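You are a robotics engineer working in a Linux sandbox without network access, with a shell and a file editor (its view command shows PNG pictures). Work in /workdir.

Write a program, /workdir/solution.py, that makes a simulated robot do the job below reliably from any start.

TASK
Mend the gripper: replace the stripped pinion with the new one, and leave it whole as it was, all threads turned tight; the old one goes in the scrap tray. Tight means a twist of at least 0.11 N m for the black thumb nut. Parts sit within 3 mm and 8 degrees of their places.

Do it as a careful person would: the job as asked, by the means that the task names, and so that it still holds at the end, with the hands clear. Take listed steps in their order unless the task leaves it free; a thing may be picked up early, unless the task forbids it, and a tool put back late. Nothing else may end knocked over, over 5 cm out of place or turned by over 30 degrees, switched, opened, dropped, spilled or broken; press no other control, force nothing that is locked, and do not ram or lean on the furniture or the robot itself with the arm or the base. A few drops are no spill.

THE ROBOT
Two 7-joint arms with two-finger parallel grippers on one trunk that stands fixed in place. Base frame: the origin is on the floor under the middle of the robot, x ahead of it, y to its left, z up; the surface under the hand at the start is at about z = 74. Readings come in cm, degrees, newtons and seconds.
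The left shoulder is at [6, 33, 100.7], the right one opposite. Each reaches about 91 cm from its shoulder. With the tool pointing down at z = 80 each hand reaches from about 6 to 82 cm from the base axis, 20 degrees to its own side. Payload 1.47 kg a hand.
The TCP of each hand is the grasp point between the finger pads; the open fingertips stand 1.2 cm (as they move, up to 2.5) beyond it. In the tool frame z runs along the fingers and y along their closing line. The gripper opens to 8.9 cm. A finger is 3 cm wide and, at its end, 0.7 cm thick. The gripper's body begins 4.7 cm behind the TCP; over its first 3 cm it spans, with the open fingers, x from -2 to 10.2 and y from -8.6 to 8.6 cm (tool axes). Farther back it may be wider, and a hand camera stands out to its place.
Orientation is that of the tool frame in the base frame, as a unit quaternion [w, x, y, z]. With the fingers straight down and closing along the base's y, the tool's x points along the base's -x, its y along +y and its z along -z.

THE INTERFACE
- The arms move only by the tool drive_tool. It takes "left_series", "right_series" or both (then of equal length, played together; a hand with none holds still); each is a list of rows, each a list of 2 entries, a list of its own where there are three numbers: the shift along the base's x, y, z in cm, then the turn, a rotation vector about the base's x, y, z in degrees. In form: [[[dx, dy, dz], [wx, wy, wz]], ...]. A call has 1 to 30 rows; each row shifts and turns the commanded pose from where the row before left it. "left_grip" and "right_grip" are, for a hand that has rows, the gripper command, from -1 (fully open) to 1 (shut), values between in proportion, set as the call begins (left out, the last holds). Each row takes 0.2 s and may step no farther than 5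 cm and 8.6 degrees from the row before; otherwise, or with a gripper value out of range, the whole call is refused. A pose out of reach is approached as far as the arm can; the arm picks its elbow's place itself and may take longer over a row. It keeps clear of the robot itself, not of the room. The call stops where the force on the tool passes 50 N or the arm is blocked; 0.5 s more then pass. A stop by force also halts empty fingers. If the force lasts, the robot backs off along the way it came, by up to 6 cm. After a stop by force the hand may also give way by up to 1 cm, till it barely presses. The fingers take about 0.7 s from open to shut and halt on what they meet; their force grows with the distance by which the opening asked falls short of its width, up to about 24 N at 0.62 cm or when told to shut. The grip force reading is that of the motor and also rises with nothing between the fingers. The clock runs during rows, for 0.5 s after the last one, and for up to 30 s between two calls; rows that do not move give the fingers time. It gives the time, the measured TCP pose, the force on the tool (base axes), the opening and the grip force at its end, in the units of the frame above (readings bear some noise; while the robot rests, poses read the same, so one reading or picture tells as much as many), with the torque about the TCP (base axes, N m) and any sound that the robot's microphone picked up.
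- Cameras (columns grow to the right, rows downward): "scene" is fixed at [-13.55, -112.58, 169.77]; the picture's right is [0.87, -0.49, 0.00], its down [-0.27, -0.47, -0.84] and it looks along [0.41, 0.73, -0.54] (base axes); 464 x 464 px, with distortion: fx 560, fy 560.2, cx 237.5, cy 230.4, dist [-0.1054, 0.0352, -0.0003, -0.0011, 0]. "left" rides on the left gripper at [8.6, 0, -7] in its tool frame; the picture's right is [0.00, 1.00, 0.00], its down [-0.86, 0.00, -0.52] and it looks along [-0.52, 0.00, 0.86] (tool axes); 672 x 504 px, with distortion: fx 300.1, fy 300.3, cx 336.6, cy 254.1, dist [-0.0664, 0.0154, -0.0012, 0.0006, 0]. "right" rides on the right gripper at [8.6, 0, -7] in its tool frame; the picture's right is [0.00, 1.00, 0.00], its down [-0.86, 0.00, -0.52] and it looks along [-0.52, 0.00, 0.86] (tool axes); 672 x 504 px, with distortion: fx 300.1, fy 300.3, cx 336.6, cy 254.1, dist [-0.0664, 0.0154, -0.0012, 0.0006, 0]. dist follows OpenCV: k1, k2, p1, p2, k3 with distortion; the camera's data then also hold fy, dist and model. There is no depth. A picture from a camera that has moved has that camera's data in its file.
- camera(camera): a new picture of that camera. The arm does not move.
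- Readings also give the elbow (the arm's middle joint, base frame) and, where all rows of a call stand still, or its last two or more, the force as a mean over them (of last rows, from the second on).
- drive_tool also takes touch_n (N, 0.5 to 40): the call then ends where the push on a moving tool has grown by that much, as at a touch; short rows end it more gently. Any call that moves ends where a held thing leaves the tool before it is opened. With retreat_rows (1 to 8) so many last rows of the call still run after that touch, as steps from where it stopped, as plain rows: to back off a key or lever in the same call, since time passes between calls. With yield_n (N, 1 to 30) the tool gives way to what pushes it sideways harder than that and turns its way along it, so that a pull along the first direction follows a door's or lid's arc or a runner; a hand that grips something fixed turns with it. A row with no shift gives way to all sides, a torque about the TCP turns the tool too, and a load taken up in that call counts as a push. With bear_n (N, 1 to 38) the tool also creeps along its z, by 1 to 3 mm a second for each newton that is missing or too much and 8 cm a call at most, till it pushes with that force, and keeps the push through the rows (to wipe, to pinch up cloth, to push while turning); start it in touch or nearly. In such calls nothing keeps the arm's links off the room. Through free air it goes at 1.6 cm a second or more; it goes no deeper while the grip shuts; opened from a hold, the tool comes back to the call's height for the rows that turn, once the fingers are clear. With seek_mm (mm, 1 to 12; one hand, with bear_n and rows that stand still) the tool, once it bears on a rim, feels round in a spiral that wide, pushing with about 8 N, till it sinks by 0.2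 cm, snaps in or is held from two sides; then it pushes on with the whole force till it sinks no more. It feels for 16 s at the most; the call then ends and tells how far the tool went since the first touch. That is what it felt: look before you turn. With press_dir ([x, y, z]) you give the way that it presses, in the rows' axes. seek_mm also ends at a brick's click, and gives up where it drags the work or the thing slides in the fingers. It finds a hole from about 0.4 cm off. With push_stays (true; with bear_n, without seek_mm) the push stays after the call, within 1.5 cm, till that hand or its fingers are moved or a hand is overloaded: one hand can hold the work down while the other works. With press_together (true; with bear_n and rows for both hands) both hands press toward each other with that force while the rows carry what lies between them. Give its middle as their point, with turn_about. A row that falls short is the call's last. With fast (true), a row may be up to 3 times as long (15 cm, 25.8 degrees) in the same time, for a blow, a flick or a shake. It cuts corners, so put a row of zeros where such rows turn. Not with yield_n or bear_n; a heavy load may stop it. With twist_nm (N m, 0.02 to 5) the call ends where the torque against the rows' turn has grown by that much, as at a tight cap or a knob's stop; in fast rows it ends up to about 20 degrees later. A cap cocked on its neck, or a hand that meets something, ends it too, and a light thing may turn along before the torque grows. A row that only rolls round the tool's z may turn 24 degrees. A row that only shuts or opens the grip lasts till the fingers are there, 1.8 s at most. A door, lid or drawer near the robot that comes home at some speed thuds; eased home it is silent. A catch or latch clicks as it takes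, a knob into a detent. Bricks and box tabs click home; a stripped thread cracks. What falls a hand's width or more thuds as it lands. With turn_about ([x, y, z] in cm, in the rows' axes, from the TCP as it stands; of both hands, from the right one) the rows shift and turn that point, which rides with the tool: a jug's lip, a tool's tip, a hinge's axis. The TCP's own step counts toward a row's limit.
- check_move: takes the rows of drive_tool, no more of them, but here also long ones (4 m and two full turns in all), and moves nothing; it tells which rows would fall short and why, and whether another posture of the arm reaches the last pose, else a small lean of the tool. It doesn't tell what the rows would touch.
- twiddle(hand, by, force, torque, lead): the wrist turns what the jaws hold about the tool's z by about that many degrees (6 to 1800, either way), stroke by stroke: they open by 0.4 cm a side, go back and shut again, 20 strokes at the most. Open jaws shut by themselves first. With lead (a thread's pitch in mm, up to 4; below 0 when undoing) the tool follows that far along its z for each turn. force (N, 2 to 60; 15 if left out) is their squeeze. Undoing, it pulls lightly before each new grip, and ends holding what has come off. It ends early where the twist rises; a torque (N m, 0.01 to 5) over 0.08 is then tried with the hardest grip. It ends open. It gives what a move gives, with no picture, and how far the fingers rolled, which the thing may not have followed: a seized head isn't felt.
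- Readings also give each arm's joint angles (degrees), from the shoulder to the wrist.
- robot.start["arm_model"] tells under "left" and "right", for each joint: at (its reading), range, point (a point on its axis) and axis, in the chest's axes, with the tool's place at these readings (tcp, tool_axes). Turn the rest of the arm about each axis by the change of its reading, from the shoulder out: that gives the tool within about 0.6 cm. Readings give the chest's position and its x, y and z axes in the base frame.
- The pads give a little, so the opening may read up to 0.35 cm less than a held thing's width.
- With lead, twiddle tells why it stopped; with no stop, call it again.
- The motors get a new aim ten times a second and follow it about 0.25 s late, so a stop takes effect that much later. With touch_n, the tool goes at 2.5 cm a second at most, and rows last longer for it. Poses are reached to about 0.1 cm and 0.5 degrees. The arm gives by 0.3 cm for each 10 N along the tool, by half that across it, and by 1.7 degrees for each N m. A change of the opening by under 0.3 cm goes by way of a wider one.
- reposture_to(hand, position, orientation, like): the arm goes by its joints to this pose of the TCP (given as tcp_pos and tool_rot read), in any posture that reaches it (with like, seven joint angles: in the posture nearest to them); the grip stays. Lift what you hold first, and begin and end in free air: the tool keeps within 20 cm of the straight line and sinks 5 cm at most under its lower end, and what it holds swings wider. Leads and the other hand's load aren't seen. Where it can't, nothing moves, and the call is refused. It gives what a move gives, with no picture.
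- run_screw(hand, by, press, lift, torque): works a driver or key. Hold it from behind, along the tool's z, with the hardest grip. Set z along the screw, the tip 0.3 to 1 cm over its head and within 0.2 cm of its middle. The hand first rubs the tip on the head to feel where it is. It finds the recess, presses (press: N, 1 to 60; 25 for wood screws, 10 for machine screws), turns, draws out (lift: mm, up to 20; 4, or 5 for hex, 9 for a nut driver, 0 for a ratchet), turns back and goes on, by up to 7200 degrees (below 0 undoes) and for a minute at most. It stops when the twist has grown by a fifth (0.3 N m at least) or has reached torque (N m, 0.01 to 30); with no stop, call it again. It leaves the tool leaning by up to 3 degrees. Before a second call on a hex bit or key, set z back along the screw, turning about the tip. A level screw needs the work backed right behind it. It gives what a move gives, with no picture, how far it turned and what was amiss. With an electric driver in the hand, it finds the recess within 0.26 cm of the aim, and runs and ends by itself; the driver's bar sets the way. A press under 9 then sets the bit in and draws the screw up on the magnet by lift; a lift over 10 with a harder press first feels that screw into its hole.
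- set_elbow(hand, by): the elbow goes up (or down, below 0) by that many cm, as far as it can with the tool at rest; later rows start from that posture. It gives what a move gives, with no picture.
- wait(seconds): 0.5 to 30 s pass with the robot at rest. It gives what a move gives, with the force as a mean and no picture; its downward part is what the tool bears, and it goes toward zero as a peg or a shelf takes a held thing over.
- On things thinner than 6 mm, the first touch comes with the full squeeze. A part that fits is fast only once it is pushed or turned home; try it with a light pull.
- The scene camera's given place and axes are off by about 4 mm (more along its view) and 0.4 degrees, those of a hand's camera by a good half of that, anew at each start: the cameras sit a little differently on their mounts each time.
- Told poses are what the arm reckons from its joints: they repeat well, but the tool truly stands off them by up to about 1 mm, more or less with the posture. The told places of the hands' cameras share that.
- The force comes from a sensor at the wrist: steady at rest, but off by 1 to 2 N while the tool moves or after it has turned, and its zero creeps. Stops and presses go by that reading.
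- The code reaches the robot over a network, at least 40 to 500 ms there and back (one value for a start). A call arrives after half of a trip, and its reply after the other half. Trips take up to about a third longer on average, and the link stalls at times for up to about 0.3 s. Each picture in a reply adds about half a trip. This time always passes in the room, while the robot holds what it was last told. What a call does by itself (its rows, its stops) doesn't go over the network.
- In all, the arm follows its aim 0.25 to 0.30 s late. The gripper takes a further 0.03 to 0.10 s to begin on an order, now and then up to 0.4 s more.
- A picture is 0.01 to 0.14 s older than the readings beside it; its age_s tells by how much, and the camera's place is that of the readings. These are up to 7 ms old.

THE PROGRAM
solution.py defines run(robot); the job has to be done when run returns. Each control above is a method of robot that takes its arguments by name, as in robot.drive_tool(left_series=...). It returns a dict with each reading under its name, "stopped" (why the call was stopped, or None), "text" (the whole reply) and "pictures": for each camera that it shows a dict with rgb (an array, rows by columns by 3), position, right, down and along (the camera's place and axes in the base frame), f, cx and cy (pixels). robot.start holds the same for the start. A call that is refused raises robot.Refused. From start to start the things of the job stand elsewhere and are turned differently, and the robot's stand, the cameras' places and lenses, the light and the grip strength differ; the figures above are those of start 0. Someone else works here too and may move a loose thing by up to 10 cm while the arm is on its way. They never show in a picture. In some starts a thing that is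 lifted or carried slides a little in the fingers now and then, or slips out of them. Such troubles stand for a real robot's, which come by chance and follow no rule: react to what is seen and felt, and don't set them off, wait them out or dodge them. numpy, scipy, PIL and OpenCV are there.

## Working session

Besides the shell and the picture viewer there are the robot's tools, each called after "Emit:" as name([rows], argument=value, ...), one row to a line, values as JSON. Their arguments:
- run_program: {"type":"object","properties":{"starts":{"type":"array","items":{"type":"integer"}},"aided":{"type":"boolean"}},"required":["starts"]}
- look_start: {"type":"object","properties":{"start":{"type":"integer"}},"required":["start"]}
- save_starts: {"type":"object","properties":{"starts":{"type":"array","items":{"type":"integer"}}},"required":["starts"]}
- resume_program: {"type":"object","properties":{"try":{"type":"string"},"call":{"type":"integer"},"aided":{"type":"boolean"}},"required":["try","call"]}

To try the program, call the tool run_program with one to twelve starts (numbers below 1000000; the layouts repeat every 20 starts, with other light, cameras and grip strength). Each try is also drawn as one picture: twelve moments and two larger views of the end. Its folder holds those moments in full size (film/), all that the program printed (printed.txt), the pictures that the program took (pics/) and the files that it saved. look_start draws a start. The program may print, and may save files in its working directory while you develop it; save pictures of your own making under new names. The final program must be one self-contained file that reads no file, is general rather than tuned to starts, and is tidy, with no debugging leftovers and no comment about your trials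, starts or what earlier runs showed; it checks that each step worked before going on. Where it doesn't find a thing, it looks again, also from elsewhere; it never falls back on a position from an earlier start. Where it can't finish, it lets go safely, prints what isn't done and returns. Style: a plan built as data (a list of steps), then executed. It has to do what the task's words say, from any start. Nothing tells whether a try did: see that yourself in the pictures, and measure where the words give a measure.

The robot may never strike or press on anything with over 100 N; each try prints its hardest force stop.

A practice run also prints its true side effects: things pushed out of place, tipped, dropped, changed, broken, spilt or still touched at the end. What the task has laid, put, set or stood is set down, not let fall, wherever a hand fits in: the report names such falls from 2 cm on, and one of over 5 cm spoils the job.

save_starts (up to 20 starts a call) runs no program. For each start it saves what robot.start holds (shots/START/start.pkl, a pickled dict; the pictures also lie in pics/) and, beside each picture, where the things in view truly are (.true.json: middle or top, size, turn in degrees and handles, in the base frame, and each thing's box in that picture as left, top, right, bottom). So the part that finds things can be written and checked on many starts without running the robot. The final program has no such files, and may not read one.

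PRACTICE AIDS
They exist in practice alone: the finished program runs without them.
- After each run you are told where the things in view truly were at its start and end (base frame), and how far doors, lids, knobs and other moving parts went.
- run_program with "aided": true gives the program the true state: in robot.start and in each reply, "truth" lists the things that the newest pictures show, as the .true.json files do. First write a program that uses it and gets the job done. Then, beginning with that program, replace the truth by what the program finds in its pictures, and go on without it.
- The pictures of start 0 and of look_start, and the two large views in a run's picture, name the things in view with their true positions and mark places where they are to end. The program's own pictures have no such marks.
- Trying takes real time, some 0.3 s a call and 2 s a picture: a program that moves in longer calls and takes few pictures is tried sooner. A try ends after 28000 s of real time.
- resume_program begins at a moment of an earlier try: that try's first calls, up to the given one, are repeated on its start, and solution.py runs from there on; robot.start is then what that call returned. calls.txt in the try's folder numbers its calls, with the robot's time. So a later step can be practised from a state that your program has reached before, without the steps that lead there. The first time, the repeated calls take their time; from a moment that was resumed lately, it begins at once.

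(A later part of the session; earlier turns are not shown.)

```bash
cd /workdir && cat src/c_vision.py src/d_arm.py
```

```text
# ---------------------------------------------------------------- finding shapes in pictures

COLOURS = {  # lowest and highest hue, saturation and value, with the mat as the neutral grey of value 1
    "mat": ((-120, 0.0, 0.5), (240, 0.14, 1.4)),
    "grey": ((-120, 0.0, 0.68), (240, 0.14, 1.4)),
    "teal": ((145, 0.22, 0.15), (200, 1, 9)),
    "orange": ((13, 0.45, 0.3), (33, 1, 9)),
    "red": ((-15, 0.35, 0.3), (12, 1, 9)),
    "brass": ((34, 0.48, 0.2), (75, 1, 9)),
    "beige": ((25, 0.12, 0.4), (65, 0.45, 9)),
    "black": ((-120, 0.0, 0.0), (240, 0.4, 0.52)),
}
CELL = 0.3
CELLS = np.stack(np.meshgrid(np.arange(15, 85, CELL), np.arange(-55, 60, CELL), 0.0), axis=-1)[:, :, 0]


class Thing:
    """A shape and its pose, which is relative to the parent if it has one."""

    def __init__(self, name, shape, local=None, parent=None):
        self.name, self.shape, self.local, self.parent = name, shape, local, parent

    @property
    def pose(self):
        return self.local if self.parent is None else self.parent.pose @ self.local

    @property
    def at(self):
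        return self.pose[:3, 3].copy()

    @property
    def points(self):
        return carry(self.pose, self.shape.points)

    def put(self, T, parent=None):
        self.parent = parent
        self.local = T.copy() if parent is None else inverse(parent.pose) @ T


def stand_in(thing, scene):
    """A copy of the thing to try poses with, and the rest of the scene, in which its riders follow the copy."""
    trial = copy.copy(thing)
    return trial, [Thing(other.name, other.shape, other.local, trial) if other.parent is thing else other
                   for other in scene if other is not thing]


class View:
    """A picture. `mount.local` corrects the camera's told pose; `blockers` stand in the way."""

    def __init__(self, picture, mount=None):
        self.mount = mount or Thing("mount", None, np.eye(4))
        self.blockers, self.masks = [], {}
        axes = np.array([picture["right"], picture["down"], picture["along"]], float).T
        self.told = framed(Rotation.from_matrix(axes).as_matrix(), picture["position"])
        self.focal = np.array([picture["f"], picture.get("fy", picture["f"])], float)
        self.centre = np.array([picture["cx"], picture["cy"]], float)
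        self.dist = np.array(picture.get("dist", np.zeros(5)), float)
        self.rgb = cv2.GaussianBlur(np.asarray(picture["rgb"], np.float32), (0, 0), 0.6)
        self.slopes = [cv2.Sobel(self.rgb, -1, dx, 1 - dx, scale=1 / 8) for dx in (1, 0)]
        brightness = cv2.blur(self.rgb.mean(axis=2), (5, 5))
        grain = np.median(length(self.slopes[0][::4, ::4]))
        self.faint = (1.2 * grain + 0.3 + 0.015 * brightness).astype(np.float32)

    @property
    def pose(self):
        return self.told @ self.mount.local

    def blurred(self, sigma):
        """The same view with edges that are felt from farther off."""
        other = copy.copy(self)
        other.slopes = [cv2.GaussianBlur(slope, (0, 0), sigma) * np.hypot(1, 0.7 * sigma) for slope in self.slopes]
        return other

    def coloured(self, colour, mat_points):
        """1 where the picture has this colour; "outline" stands for any clear edge."""
        if colour in self.masks:
            return self.masks[colour]
        if colour == "outline":
            sharp = np.hypot(length(self.slopes[0]), length(self.slopes[1])) > 1.3 * self.faint
            mask = cv2.dilate(sharp.astype(np.float32), np.ones((5, 5)))
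        else:
            pixels = self.project(mat_points[self.sees(mat_points)])
            neutral = self.sample(self.rgb, pixels[None]) if len(pixels) > 30 else self.rgb[::4, ::4]
            hsv = cv2.cvtColor(self.rgb / (np.median(neutral, axis=(0, 1)) + 1), cv2.COLOR_RGB2HSV)
            hsv[..., 0] = wrap(hsv[..., 0] - 60) + 60
            low, high = COLOURS[colour]
            mask = np.all((hsv >= low) & (hsv <= high), axis=2).astype(np.float32)
            margin = {"mat": 7, "grey": 5}.get(colour)
            mask = cv2.erode(mask, np.ones((margin, margin))) if margin else cv2.dilate(mask, np.ones((3, 3)))
        return self.masks.setdefault(colour, mask)

    def project(self, points):
        q = carry(inverse(self.pose), points)
        x, y = (np.clip(q[..., i] / np.maximum(q[..., 2], 0.1), -3, 3) for i in (0, 1))
        k1, k2, p1, p2, k3 = self.dist
        r2 = x * x + y * y
        gain = 1 + r2 * (k1 + r2 * (k2 + r2 * k3))
        bent = np.stack([x * gain + 2 * p1 * x * y + p2 * (r2 + 2 * x * x),
                         y * gain + p1 * (r2 + 2 * y * y) + 2 * p2 * x * y], axis=-1)
        return bent * self.focal + self.centre

    def inside(self, pixels):
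        return np.all((pixels > 4) & (pixels < np.array(self.rgb.shape[1::-1]) - 5), axis=-1)

    @staticmethod
    def sample(image, pixels):
        return cv2.remap(np.asarray(image, np.float32), pixels.astype(np.float32), None, cv2.INTER_LINEAR,
                         borderMode=cv2.BORDER_REPLICATE)

    def contrast(self, pixels, normals):
        """The strength of edges with these normals, in units of the faintest one that counts."""
        gx, gy = (self.sample(slope, pixels) for slope in self.slopes)
        nx, ny = normals[..., :1], normals[..., 1:]
        across, along = length(gx * nx + gy * ny), length(gy * nx - gx * ny)
        return np.maximum(across - along, 0) / self.sample(self.faint, pixels)

    def sees(self, points, things=()):
        seen = self.inside(self.project(points))
        for thing in [*things, *self.blockers]:
            back = inverse(thing.pose)
            seen[seen] = ~thing.shape.hides(carry(back, self.pose[:3, 3]), carry(back, points[seen]))
        return seen

    def edges(self, thing, scene=()):
        """The thing's edge points that show, with their pixels and their normals in the picture."""
        T, s = thing.pose, thing.shape.samples
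        sight = carry(inverse(T), self.pose[:3, 3]) - s[:, :3]
        front1, front2 = (np.sum(sight * s[:, i:i + 3], axis=1) > 0 for i in (6, 9))
        s = s[(front1 != front2) | (front1 & (s[:, 12] > 0))]
        s = s[self.sees(carry(T, s[:, :3]), {thing, *scene})]
        points = carry(T, s[:, :3])
        pixels = self.project(points)
        tangents = self.project(carry(T, s[:, :3] + 0.01 * s[:, 3:6])) - pixels
        return points, pixels, tangents[:, ::-1] * [1, -1] / (length(tangents)[:, None] + 1e-9)

    def match(self, pixels, normals, reach):
        """How far along each normal the likeliest edge lies (pixels), and how sure it is."""
        steps = np.arange(-reach - 0.5, reach + 0.75, 0.5)
        lines = pixels[:, None] + steps[:, None] * normals[:, None]
        sideways = (normals[:, ::-1] * [1, -1])[:, None]
        g = np.mean([self.contrast(lines + k * sideways, normals[:, None]) for k in (-1, 0, 1)], axis=0)
        g = cv2.GaussianBlur(g, (5, 1), 0.8, borderType=cv2.BORDER_REPLICATE)
        before, here, after = g[:, :-2], g[:, 1:-1], g[:, 2:]
        merit = np.where((here > before) & (here >= after) & (here > 0.6), np.sqrt(here), 0)
        best = np.argmax(merit * np.exp(-(steps[1:-1] / reach) ** 2), axis=1)
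        b, h, a, m = (v[np.arange(len(best)), best] for v in (before, here, after, merit))
        offset = steps[1:-1][best] + np.clip(0.25 * (a - b) / (2 * h - a - b + 1e-6), -0.25, 0.25)
        return offset, (m > 0) * h ** 2 / (h ** 2 + 2)

    def support(self, thing, scene=()):
        """The share of the thing's edges that the picture bears out."""
        _, pixels, normals = self.edges(thing, scene)
        if len(pixels) < 8:
            return 0.0
        offset, sure = self.match(pixels, normals, 1.5)
        return float(np.mean(np.minimum(2 * sure, 1) * np.exp(-(offset / 1.2) ** 4)))

    def sweep(self, thing, poses, shifts, scene=()):
        """Each of the poses with the shift that suits it best, the likeliest first."""
        (trial, scene), scored = stand_in(thing, scene), []
        for T in poses:
            trial.put(T)
            points, _, normals = self.edges(trial, scene)
            if len(points) < 8:
                continue
            thin = slice(None, None, 1 + len(points) // 160)
            pixels = self.project(points[thin] + shifts[:, None])
            g = self.contrast(pixels, normals[thin]) * self.inside(pixels)
            scores = np.sum(g / (g + 2), axis=1) / (g.shape[1] + 5)
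            scored.append((scores.max(), pose(shifts[scores.argmax()]) @ T))
        return [T for _, T in sorted(scored, key=lambda entry: -entry[0])]


def grid(reach, step, axes=((1, 0, 0), (0, 1, 0))):
    ticks = np.arange(-round(reach / step), round(reach / step) + 1) * step
    return np.stack(np.meshgrid(*[ticks] * len(axes)), axis=-1).reshape(-1, len(axes)) @ np.array(axes, float)


def refine(views, free, shown, scene=(), reaches=(3, 2, 1.5, 1.5)):
    """Adjust poses till the edges of the things `shown` lie on those in the pictures.

    `free` maps each thing (or camera mount) that may move to its leeway: three shifts and
    three turns in its own frame."""
    column = {thing: 6 * i for i, thing in enumerate(free)}
    stiffness = 1 / np.maximum(np.concatenate(list(free.values())), 1e-4) ** 2
    moved = np.zeros(len(stiffness))
    for reach in reaches:
        rows, offsets, weights = [], [], []
        for view, thing in [(v, t) for v in views for t in shown]:
            points, pixels, normals = view.edges(thing, [*shown, *scene])
            if not len(points):
                continue
            pull = np.stack([np.sum((view.project(points + e) - pixels) * normals, axis=1) * 100
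                             for e in 0.01 * np.eye(3)], axis=1)
            J = np.zeros((len(points), len(moved)))
            for mover, frame, sign in ((thing, thing, 1), (thing.parent, thing.parent, 1), (view.mount, view, -1)):
                if mover in column:
                    own = sign * pull @ frame.pose[:3, :3]
                    twist = np.radians(np.cross(carry(inverse(frame.pose), points), own))
                    J[:, column[mover]:column[mover] + 6] = np.c_[own, twist]
            offset, sure = view.match(pixels, normals, reach)
            rows.append(J)
            offsets.append(offset)
            weights.append(sure)
        if not rows:
            return
        J, offset, sure = np.vstack(rows), np.concatenate(offsets), np.concatenate(weights)
        step = np.zeros(len(moved))
        for scale in reach * np.array([1, 0.6, 0.4, 0.3, 0.3]):
            w = sure / (1 + ((offset - J @ step) / scale) ** 2)
            step = np.linalg.solve((J.T * w) @ J + np.diag(stiffness), (J.T * w) @ offset - stiffness * moved)
        moved += step
        for thing, i in column.items():
            thing.local = thing.local @ nudge(step[i:i + 6])


def best_fit(views, thing, guesses, leeway, scene):
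    """The pose, refined from one of the guesses, that the views bear out best, and how well."""
    (trial, scene), best = stand_in(thing, scene), (thing.pose, 0.0)
    for guess in guesses:
        trial.put(guess)
        refine(views, {trial: leeway}, [trial], scene, reaches=(4, 3, 2, 1.5, 1.5))
        support = np.mean([view.support(trial, scene) for view in views])
        if support > best[1]:
            best = (trial.pose, support)
    return best


def chart(views, weights, points, mat_points, scene=()):
    """For a table of points: the weights of the colours that the views show there, added up, and how many see it."""
    votes, seen = np.zeros((2, *points.shape[:2]))
    for view in views:
        visible = view.sees(points.reshape(-1, 3), scene).reshape(seen.shape)
        marks = sum(weight * view.coloured(colour, mat_points) for colour, weight in weights.items())
        votes += visible * view.sample(marks, view.project(points))
        seen += visible
    return votes, seen


class Hull:
    """The space above the mat, round a point, in which the views show a part's colour and not the background."""

    STEP, SIZE = 0.25, np.array([96, 96, 52])

    def __init__(self, views, part, at, mat_points, scene):
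        self.shape = part.shape
        self.origin = at - self.STEP * np.r_[self.SIZE[:2] / 2, 2]
        cube = self.origin + self.STEP * np.indices(self.SIZE).reshape(3, self.SIZE[0], -1).transpose(1, 2, 0)
        weights = {part.colour: 1, "grey": -3, "teal": -2, "red": -1}
        votes = chart(views, weights, cube, mat_points, scene)[0].reshape(self.SIZE)
        votes[..., 0] = -3
        self.merit = gaussian_filter(np.maximum(votes, -3), 0.4)

    def peaks(self):
        """The likeliest places of the part's middle."""
        mass = gaussian_filter(np.maximum(self.merit, 0) ** 2, 0.5 / self.STEP)
        cells = np.argwhere((mass == maximum_filter(mass, int(2 * self.shape.radius / self.STEP))) & (mass > 2))
        return self.origin + self.STEP * cells[np.argsort(-mass[tuple(cells.T)])[:3]]

    def scores(self, turns, places):
        points = (self.shape.skin - self.shape.middle) @ turns.transpose(0, 2, 1) + places[:, None]
        cells = np.clip(np.rint((points - self.origin) / self.STEP).astype(int), 0, self.SIZE - 1)
        return self.merit[tuple(cells.T)].mean(axis=0)

    def poses(self, middle):
        """The poses near `middle`, turned any way, in which the part fills that space best."""
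        rng = np.random.default_rng(0)
        turns = Rotation.from_quat(rng.normal(size=(1500, 4))).as_matrix()
        places = middle + rng.normal(0, 0.2 * self.shape.radius, (len(turns), 3))
        scores = self.scores(turns, places)
        for jitter, count in zip(np.geomspace(0.3, 0.03, 130), np.geomspace(len(turns), 6, 130)):
            best = np.argsort(-scores)[:round(count)]
            turns, places, scores = turns[best], places[best], scores[best]
            tried = (Rotation.from_rotvec(rng.normal(0, jitter, places.shape)).as_matrix() @ turns,
                     places + rng.normal(0, 0.5 * jitter * self.shape.radius, places.shape))
            new = self.scores(*tried)
            better = new > scores
            turns[better], places[better], scores[better] = tried[0][better], tried[1][better], new[better]
        return [framed(turn, at - turn @ self.shape.middle) for turn, at in zip(turns, places)]


def patches(marked, bridge):
    """The patches of marked cells, joined over gaps up to `bridge`: middle, yaw, width, length, area."""
    size = 2 * int(bridge / CELL / 2) + 1
    joined = cv2.dilate(marked.astype(np.uint8), cv2.getStructuringElement(cv2.MORPH_ELLIPSE, (size, size)))
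    count, labels = cv2.connectedComponents(joined)
    found = []
    for label in range(1, count):
        cells = CELLS[(labels == label) & marked][:, :2]
        middle, (a, b), angle = cv2.minAreaRect(cells.astype(np.float32))
        yaw = wrap(angle + 90 * (a > b), 180)
        found.append((np.array([*middle, 0.0]), yaw, min(a, b) + CELL, max(a, b) + CELL, len(cells) * CELL ** 2))
    return found


def outline_places(marked, shape):
    """The places round which the marked cells look most like the shape's edges seen from above, the best first."""
    reach = int(shape.radius / CELL) + 5
    likeness = np.zeros(marked.shape)
    for yaw in range(0, 180, 5):
        x, y, _ = np.rint(carry(pose(yaw=yaw), shape.points) / CELL + reach).astype(int).T
        drawn = np.zeros((2 * reach + 1, 2 * reach + 1))
        drawn[y, x] = 1
        stencil = gaussian_filter(drawn, 1) - gaussian_filter(drawn, 3.5)
        likeness = np.maximum(likeness, cv2.filter2D(marked.astype(float), -1, stencil))
    peaks = likeness == maximum_filter(likeness, reach)
    return CELLS[peaks][np.argsort(-likeness[peaks])]


def tooth_phase(view, pinion, scene):
    """The angle of a tooth from the pinion's x axis."""
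    a = np.radians(np.arange(0, 360, 1.5))
    spokes = np.c_[np.cos(a), np.sin(a), 0 * a]
    rings = carry(pinion.pose, np.array([1.35, 1.45, 1.55, 2.1])[:, None, None] * spokes + 0.35 * UP)
    rgb = view.sample(view.rgb, view.project(rings))
    warmth = (rgb[..., 0] - rgb[..., 2]) / (rgb.sum(axis=2) + 30)
    glare = np.maximum(rgb.sum(axis=2) / np.median(rgb[-1].sum(axis=1)) - 1.1, 0)
    seen = view.sees(rings[2], [other for other in scene if other is not pinion])
    signal = (warmth + 0.2 * glare)[:3].mean(axis=0)
    period = round(len(a) / TEETH)
    signal -= np.convolve(np.tile(signal, 3), np.ones(period) / period, "same")[len(a):-len(a)]
    return np.degrees(np.angle(np.sum(seen * signal * np.exp(1j * TEETH * a)))) / TEETH


# ---------------------------------------------------------------- the arms

DOWN = pose(pitch=180)  # the tool's pose at yaw 0: fingers down, camera toward the robot
OUTWARD, ACROSS = 270, 180  # times the side: yaws with the camera on the arm's own side, or on the far side
REACH = 71.0
WRIST_LIMIT = 163  # degrees of the last joint, short of its stop
HOME_POSTURE = [0, -30, -15, 130, -10, 80, 50]  # elbow over the shoulder, which leaves the wrist the most travel


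class Trouble(Exception):
    """A step did not go as planned."""


def tool_pose(coordinates):
    return pose(coordinates[:3], *coordinates[3:]) @ DOWN


def rows_along(way):
    poses = [tool_pose(coordinates) for coordinates in way]
    return [[(B - A)[:3, 3].tolist(), turn_between(A, B).tolist()] for A, B in zip(poses, poses[1:])]


class Arm:
    """An arm. `aim` follows its commanded pose as x, y, z, yaw (unwrapped along the wrist's range), pitch, roll."""

    def __init__(self, robot, side):
        self.robot, self.side = robot, side
        self.name = "left" if side > 0 else "right"
        self.shoulder = np.add(robot.start["chest position"], robot.start["arm_model"][self.name]["point"][0])
        self.tool = Thing(self.name + " hand", None)
        self.mount = Thing(self.name + " camera", None, np.eye(4))
        self.calibrated = self.cramped = False
        self.load, self.load_width, self.load_measured = None, 0.0, False
        self.read(robot.start)
        self.aim = self.measured.copy()
        self.camera = inverse(self.tool.pose) @ View(robot.start["pictures"][self.name]).told

    def read(self, reply):
        w, x, y, z = reply[self.name + "_tool_rot"]
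        self.tool.local = framed(Rotation.from_quat([x, y, z, w]).as_matrix(), reply[self.name + "_tcp_pos"])
        self.wrist = reply[self.name + "_joint angles"][6]
        self.measured = self.coordinates(self.tool.pose, self.wrist)
        self.gap = float(np.clip(reply[self.name + "_finger_gap"], 0, FULL_GAP))
        self.stop = reply.get("stopped") or ""
        self.heard = " ".join(line for line in reply["text"].splitlines() if line.startswith("heard"))

    def middle_yaw(self, at):
        """The yaw at which the wrist is in the middle of its range."""
        return np.degrees(np.arctan2(at[1] - self.shoulder[1], at[0] - self.shoulder[0])) + 180 * self.side

    def coordinates(self, T, wrist=0.0):
        yaw, pitch, roll = Rotation.from_matrix((T @ DOWN)[:3, :3]).as_euler("ZYX", degrees=True)
        near = self.middle_yaw(T[:3, 3]) + self.side * wrist
        return np.r_[T[:3, 3], near + wrap(yaw - near), pitch, roll]

    def reaches(self, T):
        """Whether a pose is well within reach, without the forearm sinking toward the bench."""
        out = (T[:3, 3] - self.shoulder)[:2]
        turn = self.coordinates(T)[3] - self.middle_yaw(T[:3, 3])
        return length(out) < REACH and abs(turn) < WRIST_LIMIT - 13 and T[:2, 2] @ out < 0.5 * length(out)

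    def can_pass(self, *goals):
        """Ask the robot whether the arm could go through these poses."""
        rows = rows_along(self.way(goals, pace=20, turn=25))
        try:
            return "every row is in reach" in self.robot.check_move(**{self.name + "_series": rows})["text"]
        except self.robot.Refused:
            return False

    def call(self, control, **arguments):
        try:
            self.read(control(**arguments))
        except self.robot.Refused as refusal:
            raise Trouble(f"a move was refused: {refusal}") from refusal

    def reposture(self):
        """Bring the elbow back to its usual place, from which it strays as the tool goes about."""
        T = tool_pose(self.aim)
        x, y, z, w = Rotation.from_matrix(T[:3, :3]).as_quat().tolist()
        with suppress(Trouble):
            self.call(self.robot.reposture_to, hand=self.name, position=T[:3, 3].tolist(), orientation=[w, x, y, z],
                      like=HOME_POSTURE)
            self.aim = self.measured.copy() if self.stop else self.coordinates(T, self.wrist)
            self.cramped = False

    def drive(self, rows, gap=None, **options):
        """Play the rows. Gives False if they ended at the touch or twist asked for."""
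        options[self.name + "_series"] = np.reshape(rows, (-1, 2, 3)).astype(float).tolist()
        if gap is not None:
            options[self.name + "_grip"] = float(np.clip(1 - 2 * gap / FULL_GAP, -1, 1))
        self.call(self.robot.drive_tool, **options)
        if self.load and ("left the tool" in self.stop or self.gap < self.load_width - 0.7):
            part, self.load = self.load, None
            part.put(part.pose)
            part.lost = True
            self.aim = self.measured.copy()
            with suppress(Trouble):
                self.grip(self.load_width + 1.2)
            raise Trouble(f"the {part.name} has slipped from the hand")
        if self.stop and ("asked" not in self.stop or "other arm" in self.stop):
            self.aim = self.measured.copy()
            raise Trouble(self.stop)
        return not self.stop

    def way(self, goals, pace, turn=8.3):
        """Coordinates in even steps from the aim through the goals, with a rest at each goal."""
        way = [self.aim]
        for goal in goals:
            step = self.coordinates(goal) - way[-1]
            count = int(max(length(step[:3]) / pace, np.abs(step[3:]).sum() / turn)) + 1
            way += [way[-1] + step * min(k + 1, count) / count for k in range(count + 1)]
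        return np.array(way)

    def move(self, *goals, pace=3.0, touch=None):
        """Go through the poses at `pace` cm a row. Gives False if a push of `touch` N ended it."""
        way = self.way(goals, pace)
        for first in range(0, len(way) - 1, 30):
            leg = way[first:first + 31]
            if not self.drive(rows_along(leg), **({"touch_n": touch} if touch else {})):
                line = np.vstack([np.linspace(a, b, 20) for a, b in zip(leg, leg[1:])])
                self.aim = line[np.argmin(length(line[:, :3] - self.measured[:3]))]
                return False
            self.aim = leg[-1]
        miss = self.measured - self.aim
        if length(miss[:3]) > 1 or length(turn_between(tool_pose(self.aim), self.tool.pose)) > 5:
            self.aim, self.cramped = self.measured.copy(), True
            raise Trouble(f"the {self.name} arm fell short of its goal")
        if not touch:
            self.aim = self.aim + 0.4 * miss
        return True

    def shift(self, by, **options):
        return self.move(pose(by) @ tool_pose(self.aim), **options)

    def grip(self, gap):
        self.drive(np.zeros(6), gap)

    def roll(self, angle, gap=None, to=None, pace=23.5, **options):
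        """Set the gap, step to the point `to`, then roll about the fingers (counter-clockwise from above)."""
        start = tool_pose(self.aim)
        count = int(abs(angle) / pace) + 1
        step = ZERO if to is None else to - self.aim[:3]
        rows = [np.zeros(6)] * (gap is not None) + [np.r_[step, ZERO]] * (to is not None)
        rows += [np.r_[ZERO, -start[:3, 2] * angle / count]] * count
        if not self.drive(rows, gap, **options):
            self.aim = self.measured.copy()
            return False
        self.aim = self.coordinates(pose(step) @ start @ pose(yaw=-angle), self.wrist)
        if abs(self.aim[3] - self.measured[3]) > 3:
            self.aim = self.measured.copy()
        return True

    def wiggle(self, radius, swing, press=3.0):
        """Go once round a small circle, swinging the yaw to and fro, while pressing lightly."""
        a = np.linspace(0, 2 * np.pi, 9)
        ring = np.c_[radius * np.cos(a), radius * np.sin(a), np.zeros((9, 3)), swing * np.sin(2 * a)]
        self.drive(np.diff(np.vstack([np.zeros(6), ring, np.zeros(6)]), axis=0), bear_n=press)
        self.aim[2] = self.measured[2] - 0.02 * press
```

```bash
cd /workdir && cat src/e_bench.py
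```

```text
# ---------------------------------------------------------------- the things on the bench

ON_MAT = [0.4, 0.4, 0.04, 0.25, 0.25, 4]  # leeway of something that stands on the mat
SEEN = 0.5  # the share of its edges that must show for a thing to count as seen

# Per kind of part:
#   colour, middle: its colour, and the height above the mat at which that is looked for
#   period: the turn after which it looks the same (0: it is round)
#   play: its leeway when mounted;  rests: the pitches and rolls at which it can come to rest
#   width, opening, grip, yaws: the width gripped, the gap before, the fingertips' height on it, the hand's yaws
#   pinches: point, closing line (None: any across its axis) and width of the grips on it when it has fallen
#   entry, home, swing: heights over its seat where it meets the body and where it is in; yaw that eases it in
ALL_ROUND = range(0, 360, 15)
KINDS = {
    "body": dict(shape=body_shape, colour="teal", middle=4.5, period=180),
    "tray": dict(shape=tray_shape, colour="red", middle=1.8, period=180),
    "rack": dict(shape=rack_shape, colour="black", play=[0.04, 0.3, 0.01, 0.2, 1.5, 0.7]),
    "finger": dict(shape=finger_shape, colour="orange", middle=1.0, period=360, play=[0.1, 0.3, 0.15, 1, 2, 1],
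                   rests=[(0, 0), (0, 90), (0, -90), (0, -100), (-90, 0), (110, 0)],
                   width=1.79, opening=4.0, grip=2.15, yaws=[OUTWARD], entry=1.1, home=0.8, swing=1,
                   pinches=[((0, 0.05, 3.0), 0, 1.79), ((0, -0.2, 3.9), 0, 1.79),
                            ((0, -0.25, 4.2), 90, 1.25), ((1.7, 0, 0.68), 90, 1.8)]),
    "nut": dict(shape=nut_shape, colour="black", middle=0.6, period=0, play=[0.02, 0.02, 0.3, 0.5, 0.5, 0],
                rests=[(0, 0), (90, 0)],
                width=1.5, opening=3.0, grip=0.2, yaws=ALL_ROUND, entry=0.7, home=THREAD_LENGTH + 0.1, swing=0,
                pinches=[((0, 0, 0.6), None, 1.5)]),
    "cover": dict(shape=cover_shape, colour="outline", middle=0.3, period=180, play=[0.02, 0.02, 0.15, 0.3, 0.3, 0.2],
                  width=4.0, opening=5.4, grip=0.55, yaws=[ACROSS], entry=1.5, home=0.4, swing=0.6,
                  pinches=[((0, 0, 1.2), 90, 4.0)]),
    "pinion": dict(shape=pinion_shape, colour="brass", middle=0.8, period=0, play=[0.03, 0.03, 0.15, 0.3, 0.3, 0],
                   rests=[(0, 0), (115, 0), (180, 0)],
                   width=1.5, opening=3.0, grip=1.25, yaws=ALL_ROUND, entry=1.2, home=0.35, swing=6,
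                   pinches=[((0, 0, 1.9), None, 1.5), ((0, 0, 0.35), None, 3.1)]),
}


class Part(Thing):
    """A thing of one of the KINDS. `seat` is its place on the body; `lost` says that it must be looked for."""

    rests, side = [(0, 0)], 0

    def __init__(self, name, kind, seat=None, parent=None, **changes):
        self.__dict__.update(KINDS[kind], **changes)
        super().__init__(name, self.shape(), np.eye(4) if seat is None else seat.copy(), parent)
        self.kind, self.seat, self.lost = kind, seat, parent is None
        self.tumbles = len(self.rests) > 1

    @property
    def offset(self):
        """How far a mounted part is from its seat, in the seat's axes."""
        return (inverse(self.seat) @ self.local)[:3, 3]

    @property
    def upturn(self):
        return pose(2 * self.shape.middle, pitch=180)

    def likeliest(self, T):
        """Of the poses that look just like this one, the one that agrees with how the part was expected to lie."""
        if self.kind == "nut" and T[:3, 2] @ [*self.pose[:2, 2], 1] < 0:
            return T @ self.upturn
        if self.period == 180 and T[:3, 0] @ self.pose[:3, 0] < 0:
            return T @ pose(yaw=180)
        return T

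    def turned(self, middle, tilts, yaw_step):
        """The part's poses about a middle, for each pitch and roll at all the yaws that look different."""
        return [pose(middle, yaw, pitch, roll) @ pose(-self.shape.middle) for pitch, roll in tilts
                for period in [self.period or (360 if pitch % 180 else 1)]
                for yaw in np.arange(-period / 2, period / 2, yaw_step)]


def end(side):
    return pose(yaw=90 - 90 * side)


class Bench:
    """What is known about the things on the bench, and the looks that keep it up to date."""

    def __init__(self, robot):
        self.robot = robot
        self.arms = {side: Arm(robot, side) for side in (1, -1)}
        self.body = body = Part("gripper body", "body")
        self.tray = Part("scrap tray", "tray")
        self.cover = Part("cover", "cover", pose(UP * DECK), body)
        self.old_pinion = Part("stripped pinion", "pinion", pose(UP * FLOOR), body, colour="beige")
        self.new_pinion = Part("new pinion", "pinion", pose(UP * FLOOR))
        self.racks, self.nuts, self.fingers = (
            {side: Part(f"{arm.name} {kind}", kind, end(side) @ pose(at), body, side=side)
             for side, arm in self.arms.items()}
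            for kind, at in (("rack", [*POST, FLOOR]), ("nut", [*STUD, COVER_TOP]), ("finger", [0, POST[1], 5.48])))
        self.parts = [body, self.tray, self.cover, self.old_pinion, self.new_pinion,
                      *self.racks.values(), *self.nuts.values(), *self.fingers.values()]
        self.leaflet = Thing("leaflet", leaflet_shape(), pose([100, 0, 0]))
        self.mat_z = 74.8  # a first guess, replaced by touching the mat
        between = (self.arms[1].tool.at + self.arms[-1].tool.at) / 2
        self.mat_points = grid(12, 1.5) + [between[0] + 5, between[1], self.mat_z]
        self.bare = np.zeros(CELLS.shape[:2], bool)
        self.near_mat = np.ones(CELLS.shape[:2], bool)

    @property
    def scene(self):
        """The things whose places are known, except those in a hand."""
        return [part for part in self.parts if not part.lost and
                (part.parent is None or (part.parent is self.body and not self.body.lost))]

    def mounted(self, part):
        return part.parent is self.body

    def view(self, arm, picture):
        view = View(picture, arm.mount)
        arm.tool.local = view.told @ inverse(arm.camera)
        view.blockers = [Thing("hand", hand_shape(other.gap, other is not arm), other.tool.pose)
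                         for other in self.arms.values()]
        return view

    def look(self, arm):
        view = self.view(arm, self.robot.camera(camera=arm.name)["pictures"][arm.name])
        if arm.load:
            self.sight_load(view, arm)
            view.blockers.append(Thing("load", arm.load.shape, arm.load.pose))
        return view

    def sight_load(self, view, arm):
        """See whether the held part has slid down or swivelled between the pads."""
        part = arm.load
        pivot = arm.tool.pose @ pose(carry(part.local, UP * (part.grip + 0.5)))
        poses = [pivot @ pose(pitch=angle) @ inverse(pivot) @ part.pose for angle in range(-20, 21, 4)]
        soft, slides = view.blurred(1.5), grid(1.5, 0.05, [UP])
        guesses = soft.sweep(part, [part.pose], slides) + soft.sweep(part, poses, slides)[:2]
        T, support = best_fit([view], part, guesses, [0.03, 0.03, 0.1, 1, 1, 0.5], ())
        moved = length(carry(T, part.shape.points) - part.points).max()
        if moved > 0.2 and support > max(view.support(part) + 0.2, SEEN):
            part.put(T, arm.tool)

    def sight(self, view, part):
        """Measure anew a part that is about where it was. Gives whether it is there."""
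        if self.mounted(part):
            loose = np.array(part.play[:3]) > 0.12
            start = self.body.pose @ part.seat
            way = start[:3, np.argmax(part.play[:3])]
            tilts = (-3, 0, 3) if part.kind == "finger" else (0,)
            poses = [start @ pose(part.offset * loose, pitch=tilt) for tilt in tilts]
            shifts, leeway = grid(0.8, 0.04, [way]), part.play
        else:
            start = level(part.pose)
            if abs(start[2, 3] - self.mat_z) < 0.25:
                start[2, 3] = self.mat_z
            poses = [start @ pose(yaw=yaw) for yaw in (range(-6, 7, 2) if part.period else [0])]
            shifts, leeway = grid(1.0, 0.1), ON_MAT
        guesses = view.blurred(1.2).sweep(part, poses, shifts, self.scene)
        T, support = best_fit([view], part, [*guesses[:2], poses[len(poses) // 2]], leeway, self.scene)
        if support > SEEN:
            part.put(T, part.parent)
        return support > SEEN

    def confirm(self, view, *parts):
        for part in parts:
            if not self.sight(view, part):
                self.lose(part, "is not where it was")

    def lose(self, part, why):
        """Give up the step, and have the part looked for anew."""
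        part.lost = part.kind != "rack"
        raise Trouble(f"the {part.name} {why}")

    def identify(self, views, part, near=None):
        """Look for a lost part: standing anywhere on the mat, and in any pose round the point `near`."""
        scene = self.scene + [other for other in self.parts if other.parent is part]
        rests = part.rests if near is not None else part.rests[:1]
        fits = [self.weigh(views, part, T, [0.3, 0.3, 0.05, 0.5, 0.5, 5], scene)
                for T in self.resting_guesses(views, part, rests, scene)]
        merit, T = max(fits, key=lambda fit: fit[0], default=(0, None))
        if near is not None and part.seat is not None and merit < 0.75:
            for guess in self.fallen_guesses(views, part, near, scene):
                fit = self.weigh(views, part, guess, [0.3, 0.3, 0.3, 8, 8, 8], scene)
                merit, T = (fit[0] - 0.04, fit[1]) if fit[0] - 0.04 > merit else (merit, T)
        if merit > SEEN + 0.05:
            T = part.likeliest(T)
            part.put(T, self.body if self.in_seat(part, T) else None)
            part.lost = False
        return not part.lost

    def in_seat(self, part, T):
        if part.seat is None:
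            return False
        off = inverse(self.body.pose @ part.seat) @ T
        limits = [0.2 + 3 * part.play[0], 0.2 + 3 * part.play[1], part.home, 8, 10]
        return bool(np.all(np.abs([*off[:3, 3], tilt_of(off), wrap(yaw_of(off), part.period or 1)]) < limits))

    def weigh(self, views, part, guess, leeway, scene):
        """How well a guess, once refined, agrees with the views' edges and colours, and the refined pose."""
        trial, scene = stand_in(part, scene)
        trial.put(guess)
        views = [view for view in views if view.sees(trial.points, scene).mean() > 0.4]
        if not views:
            return 0.0, guess
        refine(views, {trial: leeway}, [trial], scene, reaches=(5, 4, 3, 3, 2, 1.5))
        middle = carry(trial.pose, part.shape.middle)
        if any(length(carry(other.pose, other.shape.middle) - middle) < 0.9
               for other in self.scene if other.kind == part.kind):
            return 0.0, guess
        support = np.mean([best_fit([view], trial, [trial.pose], [0.03] * 3 + [0] * 3, scene)[1] for view in views])
        if part.tumbles:
            (own, seen), (grey, _) = (chart(views, {colour: 1}, trial.points[None], self.mat_points, [trial, *scene])
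                                      for colour in (part.colour, "grey"))
            support -= (max(0.45 * seen.sum() - own.sum(), 0) + 3.5 * grey.sum()) / (seen.sum() + 1)
        return support, trial.pose

    def resting_guesses(self, views, part, rests, scene):
        """Poses of rest on the mat that suit the largest patches of the part's colour."""
        level_cells = CELLS + UP * (self.mat_z + part.middle)
        votes, seen = chart(views, {part.colour: 1}, level_cells, self.mat_points, self.scene)
        marked = (votes > 0.45 * seen) & (votes > min(len(views), 2) - 0.7) & self.near_mat
        radius = part.shape.radius
        step = 0.1 + 0.03 * radius
        middles = (outline_places(marked, part.shape) if part.colour == "outline" else
                   [patch[0] for patch in sorted(patches(marked, radius / 2), key=lambda patch: -patch[4])])
        for middle in middles[:3]:
            middle[2] = self.mat_z + part.middle
            poses = [raised(T, self.mat_z - part.shape.lowest(T))
                     for T in part.turned(middle, rests, np.degrees(3 * step / radius))]
            near = [view for view in views if view.sees(middle[None], self.scene)[0]]
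            for view in sorted(near, key=lambda view: length(view.pose[:3, 3] - middle))[:2]:
                yield from view.blurred(8 * step).sweep(part, poses, grid(0.6 * radius + 0.2, step), scene)[:3]

    def fallen_guesses(self, views, part, near, scene):
        """Poses over the part's seat, and poses of any tilt where its colour shows round the point."""
        for rise, tilt, way in product((0, 0.5, 1.0), (0, 7), range(0, 360, 90)):
            if (tilt and rise) or not way:
                yield self.body.pose @ part.seat @ pose(UP * rise, way, tilt) @ pose(yaw=-way)
        if not part.tumbles:
            return
        hull = Hull(views, part, np.r_[near[:2], self.mat_z], self.mat_points, scene)
        for peak in hull.peaks():
            poses = hull.poses(peak)
            if part.period:
                yield from poses
                continue
            poses = part.turned(carry(poses[0], part.shape.middle), [(tilt, 0) for tilt in range(0, 181, 18)], 18)
            for view in views:
                yield from view.blurred(1.2).sweep(part, poses, grid(0.7, 0.12), scene)[:2]

    def map_mat(self, views):
        """Find the mat's outline and where it is bare."""
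        votes, seen = chart(views, {"mat": 1}, CELLS + UP * self.mat_z, grid(12, 1.5) + self.body.at, self.scene)
        plain = votes > 0.45 * seen
        middle, yaw, width, long, _ = max(patches(plain, 0), key=lambda patch: patch[4])
        mat = pose(middle + UP * self.mat_z, yaw)
        beyond = (np.abs(carry(inverse(mat), CELLS)[..., :2]) - [width / 2, long / 2]).max(axis=2)
        self.bare, self.near_mat = plain & (beyond < 0), beyond < 3
        self.mat_points = CELLS[::5, ::5][self.bare[::5, ::5]] + UP * self.mat_z
        self.leaflet.put(pose([CELLS[beyond < 0][:, 0].max() + 2.5, middle[1], self.mat_z]))
```

```bash
cd /workdir && cat src/f_hands.py
```

```text
# ---------------------------------------------------------------- handling parts

LOOK_HEIGHT = 5.5  # a part is measured from this far above its grasp
CLEAR_HEIGHT = 19  # at this height over the mat the hand and its load pass above everything
LEANS = (-45, 56)  # the pitches, toward its camera and away from it, at which the hand can still reach the mat


def righting_pitch(local):
    """The hand's pitch that brings a part, held at this pose, nearest to upright."""
    x, y, z = local[:3, 2]
    return float(np.clip(np.degrees(np.arctan2(x, -z)), *LEANS)) if abs(y) < 0.6 else 0.0


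class Hands(Bench):
    """Moving about the bench, and taking, laying down and inserting parts."""

    steadier = None  # the arm that holds the body still

    def room(self, arm, poses, gap, without=None):
        """The least distance of the hand and its load, at these poses, from the things on the bench."""
        things = [thing for thing in [*self.scene, self.leaflet] if thing is not without]
        if self.steadier not in (None, arm):
            things.append(Thing("hand", hand_shape(self.steadier.gap), self.steadier.tool.pose))
        points = np.vstack([thing.points for thing in things])
        shapes = [(hand_shape(gap), np.eye(4))] + ([(arm.load.shape, arm.load.local)] if arm.load else [])
        return min(shape.distances(carry(inverse(T @ local), points)).min() for T in poses for shape, local in shapes)

    def route(self, arm, goal):
        """Poses that lead up, across and down to the goal, no higher than the things in between call for."""
        start, finish = arm.aim.copy(), arm.coordinates(goal)
        ceiling = self.mat_z + CLEAR_HEIGHT
        for height in [*np.arange(max(start[2], finish[2]), ceiling), ceiling]:
            start[2] = finish[2] = height
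            way = [tool_pose(c) for c in np.linspace(start, finish, 25)]
            if not self.body.lost and self.room(arm, way, arm.gap) > 0.7:
                break
        return [T for T, z in ((way[0], arm.aim[2]), (way[-1], goal[2, 3])) if height > z + 0.3] + [goal]

    def travel(self, arm, goal):
        arm.move(*self.route(arm, goal), pace=2.5 if arm.load else 3.5)

    def withdraw(self, arm):
        """Take an arm out of the other one's way, and into its usual posture."""
        if self.steadier is arm:
            arm.grip(FULL_GAP)
            self.steadier = None
            arm.shift(-8 * arm.tool.pose[:3, 2], pace=2)
        rest = [36, arm.side * max(40, arm.side * self.body.at[1] + 34), self.mat_z + 25]
        if length(arm.aim[:3] - rest) > 2:
            try:
                self.travel(arm, pose(rest, arm.side * 240) @ DOWN)
            finally:
                if arm.aim[2] > self.mat_z + 12 and self.room(arm, [arm.tool.pose], arm.gap) > 4:
                    arm.reposture()

    def stand_clear(self):
        for arm in sorted(self.arms.values(), key=lambda arm: arm is self.steadier):
            self.withdraw(arm)

    def alone(self, side):
        """The arm of that side, with the bench to itself."""
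        if self.steadier:
            self.withdraw(self.steadier)
        self.withdraw(self.arms[-side])
        return self.arms[side]

    def nearer(self, at):
        return min(self.arms, key=lambda side: length(at - self.arms[side].shoulder))

    def steadied(self, side):
        """The arm of that side, with the other hand holding the body by its far end."""
        helper = self.arms[-side]
        if self.steadier is not helper:
            self.alone(-side)
            self.travel(helper, level(self.body.pose) @ end(-side) @ pose([0, 8, 16], OUTWARD) @ DOWN)
            helper.grip(FULL_GAP)
            self.confirm(self.look(helper), self.body)
            tips = level(self.body.pose) @ end(-side) @ pose([0, 2.7, 4.1], OUTWARD, -33) @ DOWN
            self.steadier = helper
            if not (helper.move(tips @ pose(UP * -7.5), touch=7) and
                    helper.move(tips @ pose(UP * -tip_length(7.2)), pace=0.5, touch=5)):
                raise Trouble("the steadying hand met something")
            helper.grip(0)
            if abs(helper.gap - 7) > 0.4:
                raise Trouble("the steadying hand missed the body")
            helper.shift(UP * -0.2, touch=15)
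        return self.arms[side]

    def grasp(self, arm, part, yaw=OUTWARD):
        """The tool pose for gripping the part from above: near the yaw given, but with room for the hand."""

        def merit(T):
            room = 0 if self.mounted(part) else min(self.room(arm, [T], part.opening, part), 1.2)
            return 0.8 * arm.reaches(T) + room - abs(arm.coordinates(T)[3] - arm.side * yaw) / 300

        height = part.grip + tip_length(part.width)
        return max((level(part.pose) @ pose(UP * height, turn) @ DOWN for turn in part.yaws), key=merit)

    def approach(self, arm, part):
        """Open the hand above the part and measure it there. Gives the grasp."""
        for _ in range(3):
            before = part.at
            self.travel(arm, raised(self.grasp(arm, part), LOOK_HEIGHT))
            if abs(arm.gap - part.opening) > 0.2:
                arm.grip(part.opening)
            view = self.look(arm)
            self.confirm(view, *[self.body] * self.mounted(part), part)
            if length(part.at - before) < 0.7:
                break
        if part is self.new_pinion:
            part.put(part.pose @ pose(yaw=tooth_phase(view, part, self.scene)), part.parent)
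        return self.grasp(arm, part, arm.side * arm.aim[3])

    def reach_down(self, arm, part, grasp):
        if arm.move(grasp @ pose(UP * -min(part.shape.corners[:, 2].max() + 1, LOOK_HEIGHT)), pace=1.5, touch=7):
            arm.move(grasp, pace=0.4, touch=4)
        if length(arm.tool.at - grasp[:3, 3]) > 0.4:
            self.lose(part, "cannot be reached: the hand met something")

    def check_grip(self, arm, part):
        if abs(arm.gap - part.width) > 0.3:
            self.lose(part, "is not between the fingers as it should be")

    def hold(self, arm, part):
        """Make the gripped part the hand's load, and measure how it sits between the pads."""
        part.put(level(part.pose), arm.tool)
        part.local[1, 3] = 0
        T, _ = best_fit([self.look(arm)], part, [part.pose], [0.1, 0.1, 0.02, 0.3, 0.3, 1.5], self.scene)
        part.put(T, arm.tool)
        arm.load, arm.load_width, arm.load_measured = part, arm.gap, True

    def take(self, arm, part):
        self.reach_down(arm, part, self.approach(arm, part))
        arm.grip(0)
        self.check_grip(arm, part)
        self.hold(arm, part)

    def pick_up(self, arm, part):
        self.take(arm, part)
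        if not arm.shift(UP * 1.9, pace=0.25, touch=5):
            raise Trouble(f"the {part.name} sticks")

    def release(self, arm, parent=None):
        """Open the hand and leave the load where it is."""
        part, arm.load = arm.load, None
        part.put(part.pose, parent)
        arm.grip(max(part.opening, arm.gap + 1.2))

    def rise_and_confirm(self, arm, part):
        arm.shift(UP * LOOK_HEIGHT, pace=1.5)
        self.confirm(self.look(arm), *[self.body] * self.mounted(part), part)

    def standing(self, arm):
        """The tool pose, at yaw 0, that puts the load down on the origin as upright as the hand can lean."""
        part = arm.load
        tool = pose(pitch=righting_pitch(part.local)) @ DOWN
        lowest = min(part.shape.lowest(tool @ part.local), hand_shape(arm.gap).lowest(tool) - 0.05)
        return pose(-np.r_[(tool @ part.local)[:2, 3], lowest]) @ tool

    def set_down(self, arm, place):
        """Lower the load, which hangs above the place, till it stands, and let go."""
        part, goal = arm.load, place @ self.standing(arm)
        arm.move(raised(goal, arm.aim[2] - goal[2, 3]))
        if arm.move(raised(goal, 0.7), pace=0.5, touch=4):
            arm.move(raised(goal, -0.8), pace=0.1, touch=2)
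        if arm.tool.at[2] - goal[2, 3] > 1 and arm.load_measured:
            self.bare[length((CELLS - place[:3, 3])[..., :2]) < part.shape.radius] = False
            raise Trouble(f"something is in the way under the {part.name}")
        rest = goal @ part.local
        self.release(arm)
        part.put(rest)
        if arm.load_measured:
            self.rise_and_confirm(arm, part)
        else:
            arm.shift(UP * LOOK_HEIGHT, pace=1)
            part.lost = True
            self.find_lost()

    def parking_place(self, arm):
        """A bare spot on the mat where the load is in nobody's way, with the hand's yaw there."""
        part, standing = arm.load, self.standing(arm)
        side = part.side or arm.side
        free = cv2.distanceTransform(self.bare.astype(np.uint8), cv2.DIST_L2, 3) * CELL
        spots = CELLS[::3, ::3][free[::3, ::3] > 2] + UP * self.mat_z
        spots = spots[np.argsort(length(spots - self.body.at - [-11, side * 8, 0]))]
        others = cKDTree(np.vstack([thing.points[:, :2] for thing in [*self.scene, self.leaflet]]))
        blemishes = cKDTree(CELLS[~self.bare & self.near_mat][:, :2])
        askew = yaw_of(standing @ part.local) + part.yaws[0] if part.period else 0
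        handy = [side * OUTWARD - askew, side * ACROSS - askew]
        for spacing, yaws in ((5, handy), (3.5, handy), (2, handy), (1.5, range(0, 360, 45))):
            for spot, yaw in product(spots, yaws):
                x, y, _ = spot - self.body.at
                if side * y < spacing + 1.5 or abs(x) < (9.5 if part.kind == "finger" else 5) * (spacing > 1.5):
                    continue
                goal = pose(spot, yaw) @ standing
                outline = carry(goal @ part.local, part.shape.samples[::4, :3])[:, :2]
                if (others.query(outline)[0].min() > spacing and blemishes.query(outline)[0].min() > spacing / 3
                        and arm.reaches(goal) and self.room(arm, [goal, raised(goal, 4)], part.opening) > 1
                        and arm.can_pass(*self.route(arm, raised(goal, 3.5)), goal)):
                    return pose(spot, yaw)
        raise Trouble(f"there is no free spot for the {part.name}")

    def park(self, arm):
        place = self.parking_place(arm)
        self.travel(arm, raised(place, 3.5) @ self.standing(arm))
        self.look(arm)
        self.set_down(arm, place)

    def height_over_seat(self, part):
        return (inverse(self.body.pose @ part.seat) @ part.pose)[2, 3]

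    def insert(self, arm, target):
        """Lower the load into its seat, wiggling it wherever it halts. `target(view)` gives its pose on the body."""
        part = arm.load

        def above(seat, height):
            return raised(self.body.pose @ seat, height) @ inverse(part.local)

        seat = target(None)
        self.travel(arm, above(seat, part.entry + 2.5))
        for spare in (0.7, 0.35):
            view = self.look(arm)
            self.confirm(view, self.body)
            seat = target(view) if spare > 0.5 else seat
            arm.move(above(seat, self.height_over_seat(part)), above(seat, part.entry + spare), pace=1)
        arm.move(above(seat, -0.3), pace=0.1, touch=2.5)
        radius = 0.06
        for _ in range(10):
            height = self.height_over_seat(part)
            if height < part.home:
                return
            if radius > 0.3:
                break
            arm.wiggle(radius, part.swing * min(radius / 0.08, 2))
            radius = 0.06 if self.height_over_seat(part) < height - 0.2 else radius + 0.045
        raise Trouble(f"the {part.name} does not go in")

    def look_round(self, arm, at, height):
        """Four pictures from above a point, a quarter turn apart."""
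        out = np.minimum(at[:2], [self.leaflet.at[0] - 8, np.inf]) - arm.shoulder[:2]
        at = np.r_[arm.shoulder[:2] + out * min(1, (REACH - 2) / length(out)), self.mat_z + height]
        way = 1 if arm.aim[3] < arm.middle_yaw(at) else -1
        self.travel(arm, pose(at, arm.middle_yaw(at) - 135 * way) @ DOWN)
        if arm.gap < FULL_GAP - 0.2:
            arm.grip(FULL_GAP)
        views = [self.look(arm)]
        for _ in range(3):
            arm.roll(90 * way)
            time.sleep(0.3)  # a picture is a little older than its readings, so the hand must have come to rest
            views.append(self.look(arm))
        return views

    def search(self, part, at):
        part.lost = True
        return self.identify(self.look_round(self.alone(self.nearer(at)), at, 16), part, at)

    def find_lost(self):
        """Look for each lost part: from above its last place, then from all over the mat."""
        middle = self.mat_points.mean(axis=0)
        for part in [part for part in self.parts if part.lost]:
            last = [part.at] if part.at[2] > self.mat_z - 5 else []
            for at in last + [middle + [x, y, 0] for x, y in ((0, 0), (-9, 9), (-9, -9), (0, 22), (0, -22), (10, 0))]:
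                if self.search(part, at) and (length((part.at - at)[:2]) < 8 or self.search(part, part.at)):
                    break
            else:
                raise Trouble(f"the {part.name} cannot be found")


# ---------------------------------------------------------------- setting things right after a mishap


class Rescuer(Hands):
    """Fetching back parts that have fallen or been moved, however they lie."""

    rng = np.random.default_rng(0)

    def astray(self, part):
        """Whether a loose part is other than upright on the mat, where its arm can grip it from above."""
        if part.parent or part.seat is None:
            return False
        arm = self.arms[part.side or self.nearer(part.at)]
        grasp = self.grasp(arm, part)
        on_its_side = part.side * (part.at - self.body.at)[1] > 2.5 and part.side * arm.coordinates(grasp)[3] > 160
        return not (tilt_of(part.pose) < 8 and part.at[2] < self.mat_z + 0.6 and (on_its_side or not part.side)
                    and arm.reaches(grasp) and self.room(arm, [grasp], part.opening, part) > 0.3)

    def pinches(self, part):
        """Tool poses that would pinch the part as it lies, each with its merit and the width between the pads.

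        The best ones close squarely on the part and let the hand turn it upright; the others only fetch it out."""
        for point, line, width in part.pinches:
            angles, steepest = (ALL_ROUND, 0.2) if line is None else ((line, line + 180), 0.72)
            square = [(part.pose @ pose(yaw=angle))[:3, 0] for angle in angles]
            lines = [(closing, 5) for closing in square if abs(closing[2]) < steepest]
            lines += [((self.body.pose @ pose(yaw=angle))[:3, 0], 0) for angle in range(0, 360, 30)]
            stances = product((-40, -33, -25, 0, 25, 40, 48), (-1, 0, 1), (0.15, 0.45, 0.8))
            for (closing, merit), (lean, aside, depth) in product(lines, stances):
                heading, roll = np.degrees([np.arctan2(-closing[0], closing[1]), np.arcsin(closing[2])])
                T = (pose(carry(part.pose, point), heading, roll=roll) @ pose(pitch=180 + lean) @
                     pose([aside, 0, depth - tip_length(width)]))
                held = inverse(T) @ part.pose
                x, y, z = carry(held, part.shape.points).T
                between = y[(np.abs(x) < 1.6) & (z < tip_length(width) + 0.1)]
                if not len(between) or hand_shape(width).lowest(T) < self.mat_z + 0.08:
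                    continue
                span, righted = max(2 * np.abs(between).max(), width), pose(pitch=righting_pitch(held)) @ DOWN
                tilt = tilt_of(righted @ held)
                fall = max(part.shape.lowest(righted @ held) - hand_shape(width).lowest(righted), 0)
                merit += depth - abs(lean) / 80 - abs(roll) / 30 - 0.2 * abs(aside) - (span - width) - 0.7 * fall
                merit -= max(tilt - (0 if part.period else 30), 0) / 22 + (tilt > 110)
                if span < FULL_GAP - 1.4:
                    yield merit, T, round(span, 1)

    def clears(self, T, gap, needed, without=None):
        """Whether the empty hand, at this pose, stays that far from the things on the mat."""
        hand = Thing("hand", hand_shape(gap), T)
        things = [thing for thing in [*self.scene, self.leaflet] if thing is not without]
        return all(a.shape.distances(carry(inverse(a.pose), b.points)).min() > needed
                   for thing in things for a, b in ((hand, thing), (thing, hand)) if a.shape.solids)

    def best_pinch(self, part):
        """The arm, its way to the part and its opening, for taking the part up as it lies."""
        own = part.side or self.nearer(part.at)
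        choices = [(merit + 0.5 * (arm.side == own) + self.rng.uniform(0, 0.25), arm, T, span)
                   for merit, T, span in self.pinches(part) for arm in self.arms.values() if arm.reaches(T)]
        choices.sort(key=lambda choice: -choice[0])
        for needed, (_, arm, T, span), spare in product((0.25, 0.05), choices, (1.4, 0.7)):
            way = [raised(T @ pose(UP * -3), 4), T @ pose(UP * -3), T @ pose(UP * -1.5), T]
            if (self.clears(T, span, 0, part) and all(self.clears(U, span + spare, needed) for U in way[::-1])
                    and arm.can_pass(*self.route(arm, way[0]), T)):
                return arm, way, span + spare
        raise Trouble(f"the {part.name} lies where no hand can grip it")

    def rescue(self, part):
        """Take a part up as it lies, turn it as upright as the hand can, and put it on a free spot."""
        self.stand_clear()
        arm, way, gap = self.best_pinch(part)
        arm.grip(gap)
        self.travel(arm, way[0])
        arm.move(*way[1:], pace=0.4, touch=4)
        if length(arm.tool.at - way[-1][:3, 3]) > 0.4:
            self.lose(part, "cannot be reached: the hand met something")
        arm.grip(0)
        if arm.gap < 0.8:
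            self.lose(part, "is not between the fingers as it should be")
        part.put(part.pose, arm.tool)
        arm.load, arm.load_width, arm.load_measured = part, arm.gap, False
        if not arm.move(way[1], way[0], pace=0.3, touch=3):
            self.release(arm)
            self.lose(part, "is caught")
        self.park(arm)

    def free_hands(self):
        """Bring the working hand into free air, with whatever it still holds laid on the mat."""
        for arm in self.arms.values():
            if arm is not self.steadier and arm.aim[2] < self.mat_z + 15:
                with suppress(Trouble):
                    if not arm.load:
                        arm.grip(max(arm.gap + 0.8, 2.5))
                    arm.shift(-arm.tool.pose[:3, 2] * (3 if arm.load else LOOK_HEIGHT), pace=0.5, touch=15)
            if arm.load and arm.cramped:
                self.withdraw(arm)
            if arm.load:
                self.park(self.alone(arm.side))

    def recover(self):
        self.free_hands()
        self.stand_clear()
        if all(arm.calibrated for arm in self.arms.values()):
            self.find_lost()
            for part in self.parts * 3:
                if self.astray(part):
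                    self.rescue(part)
```

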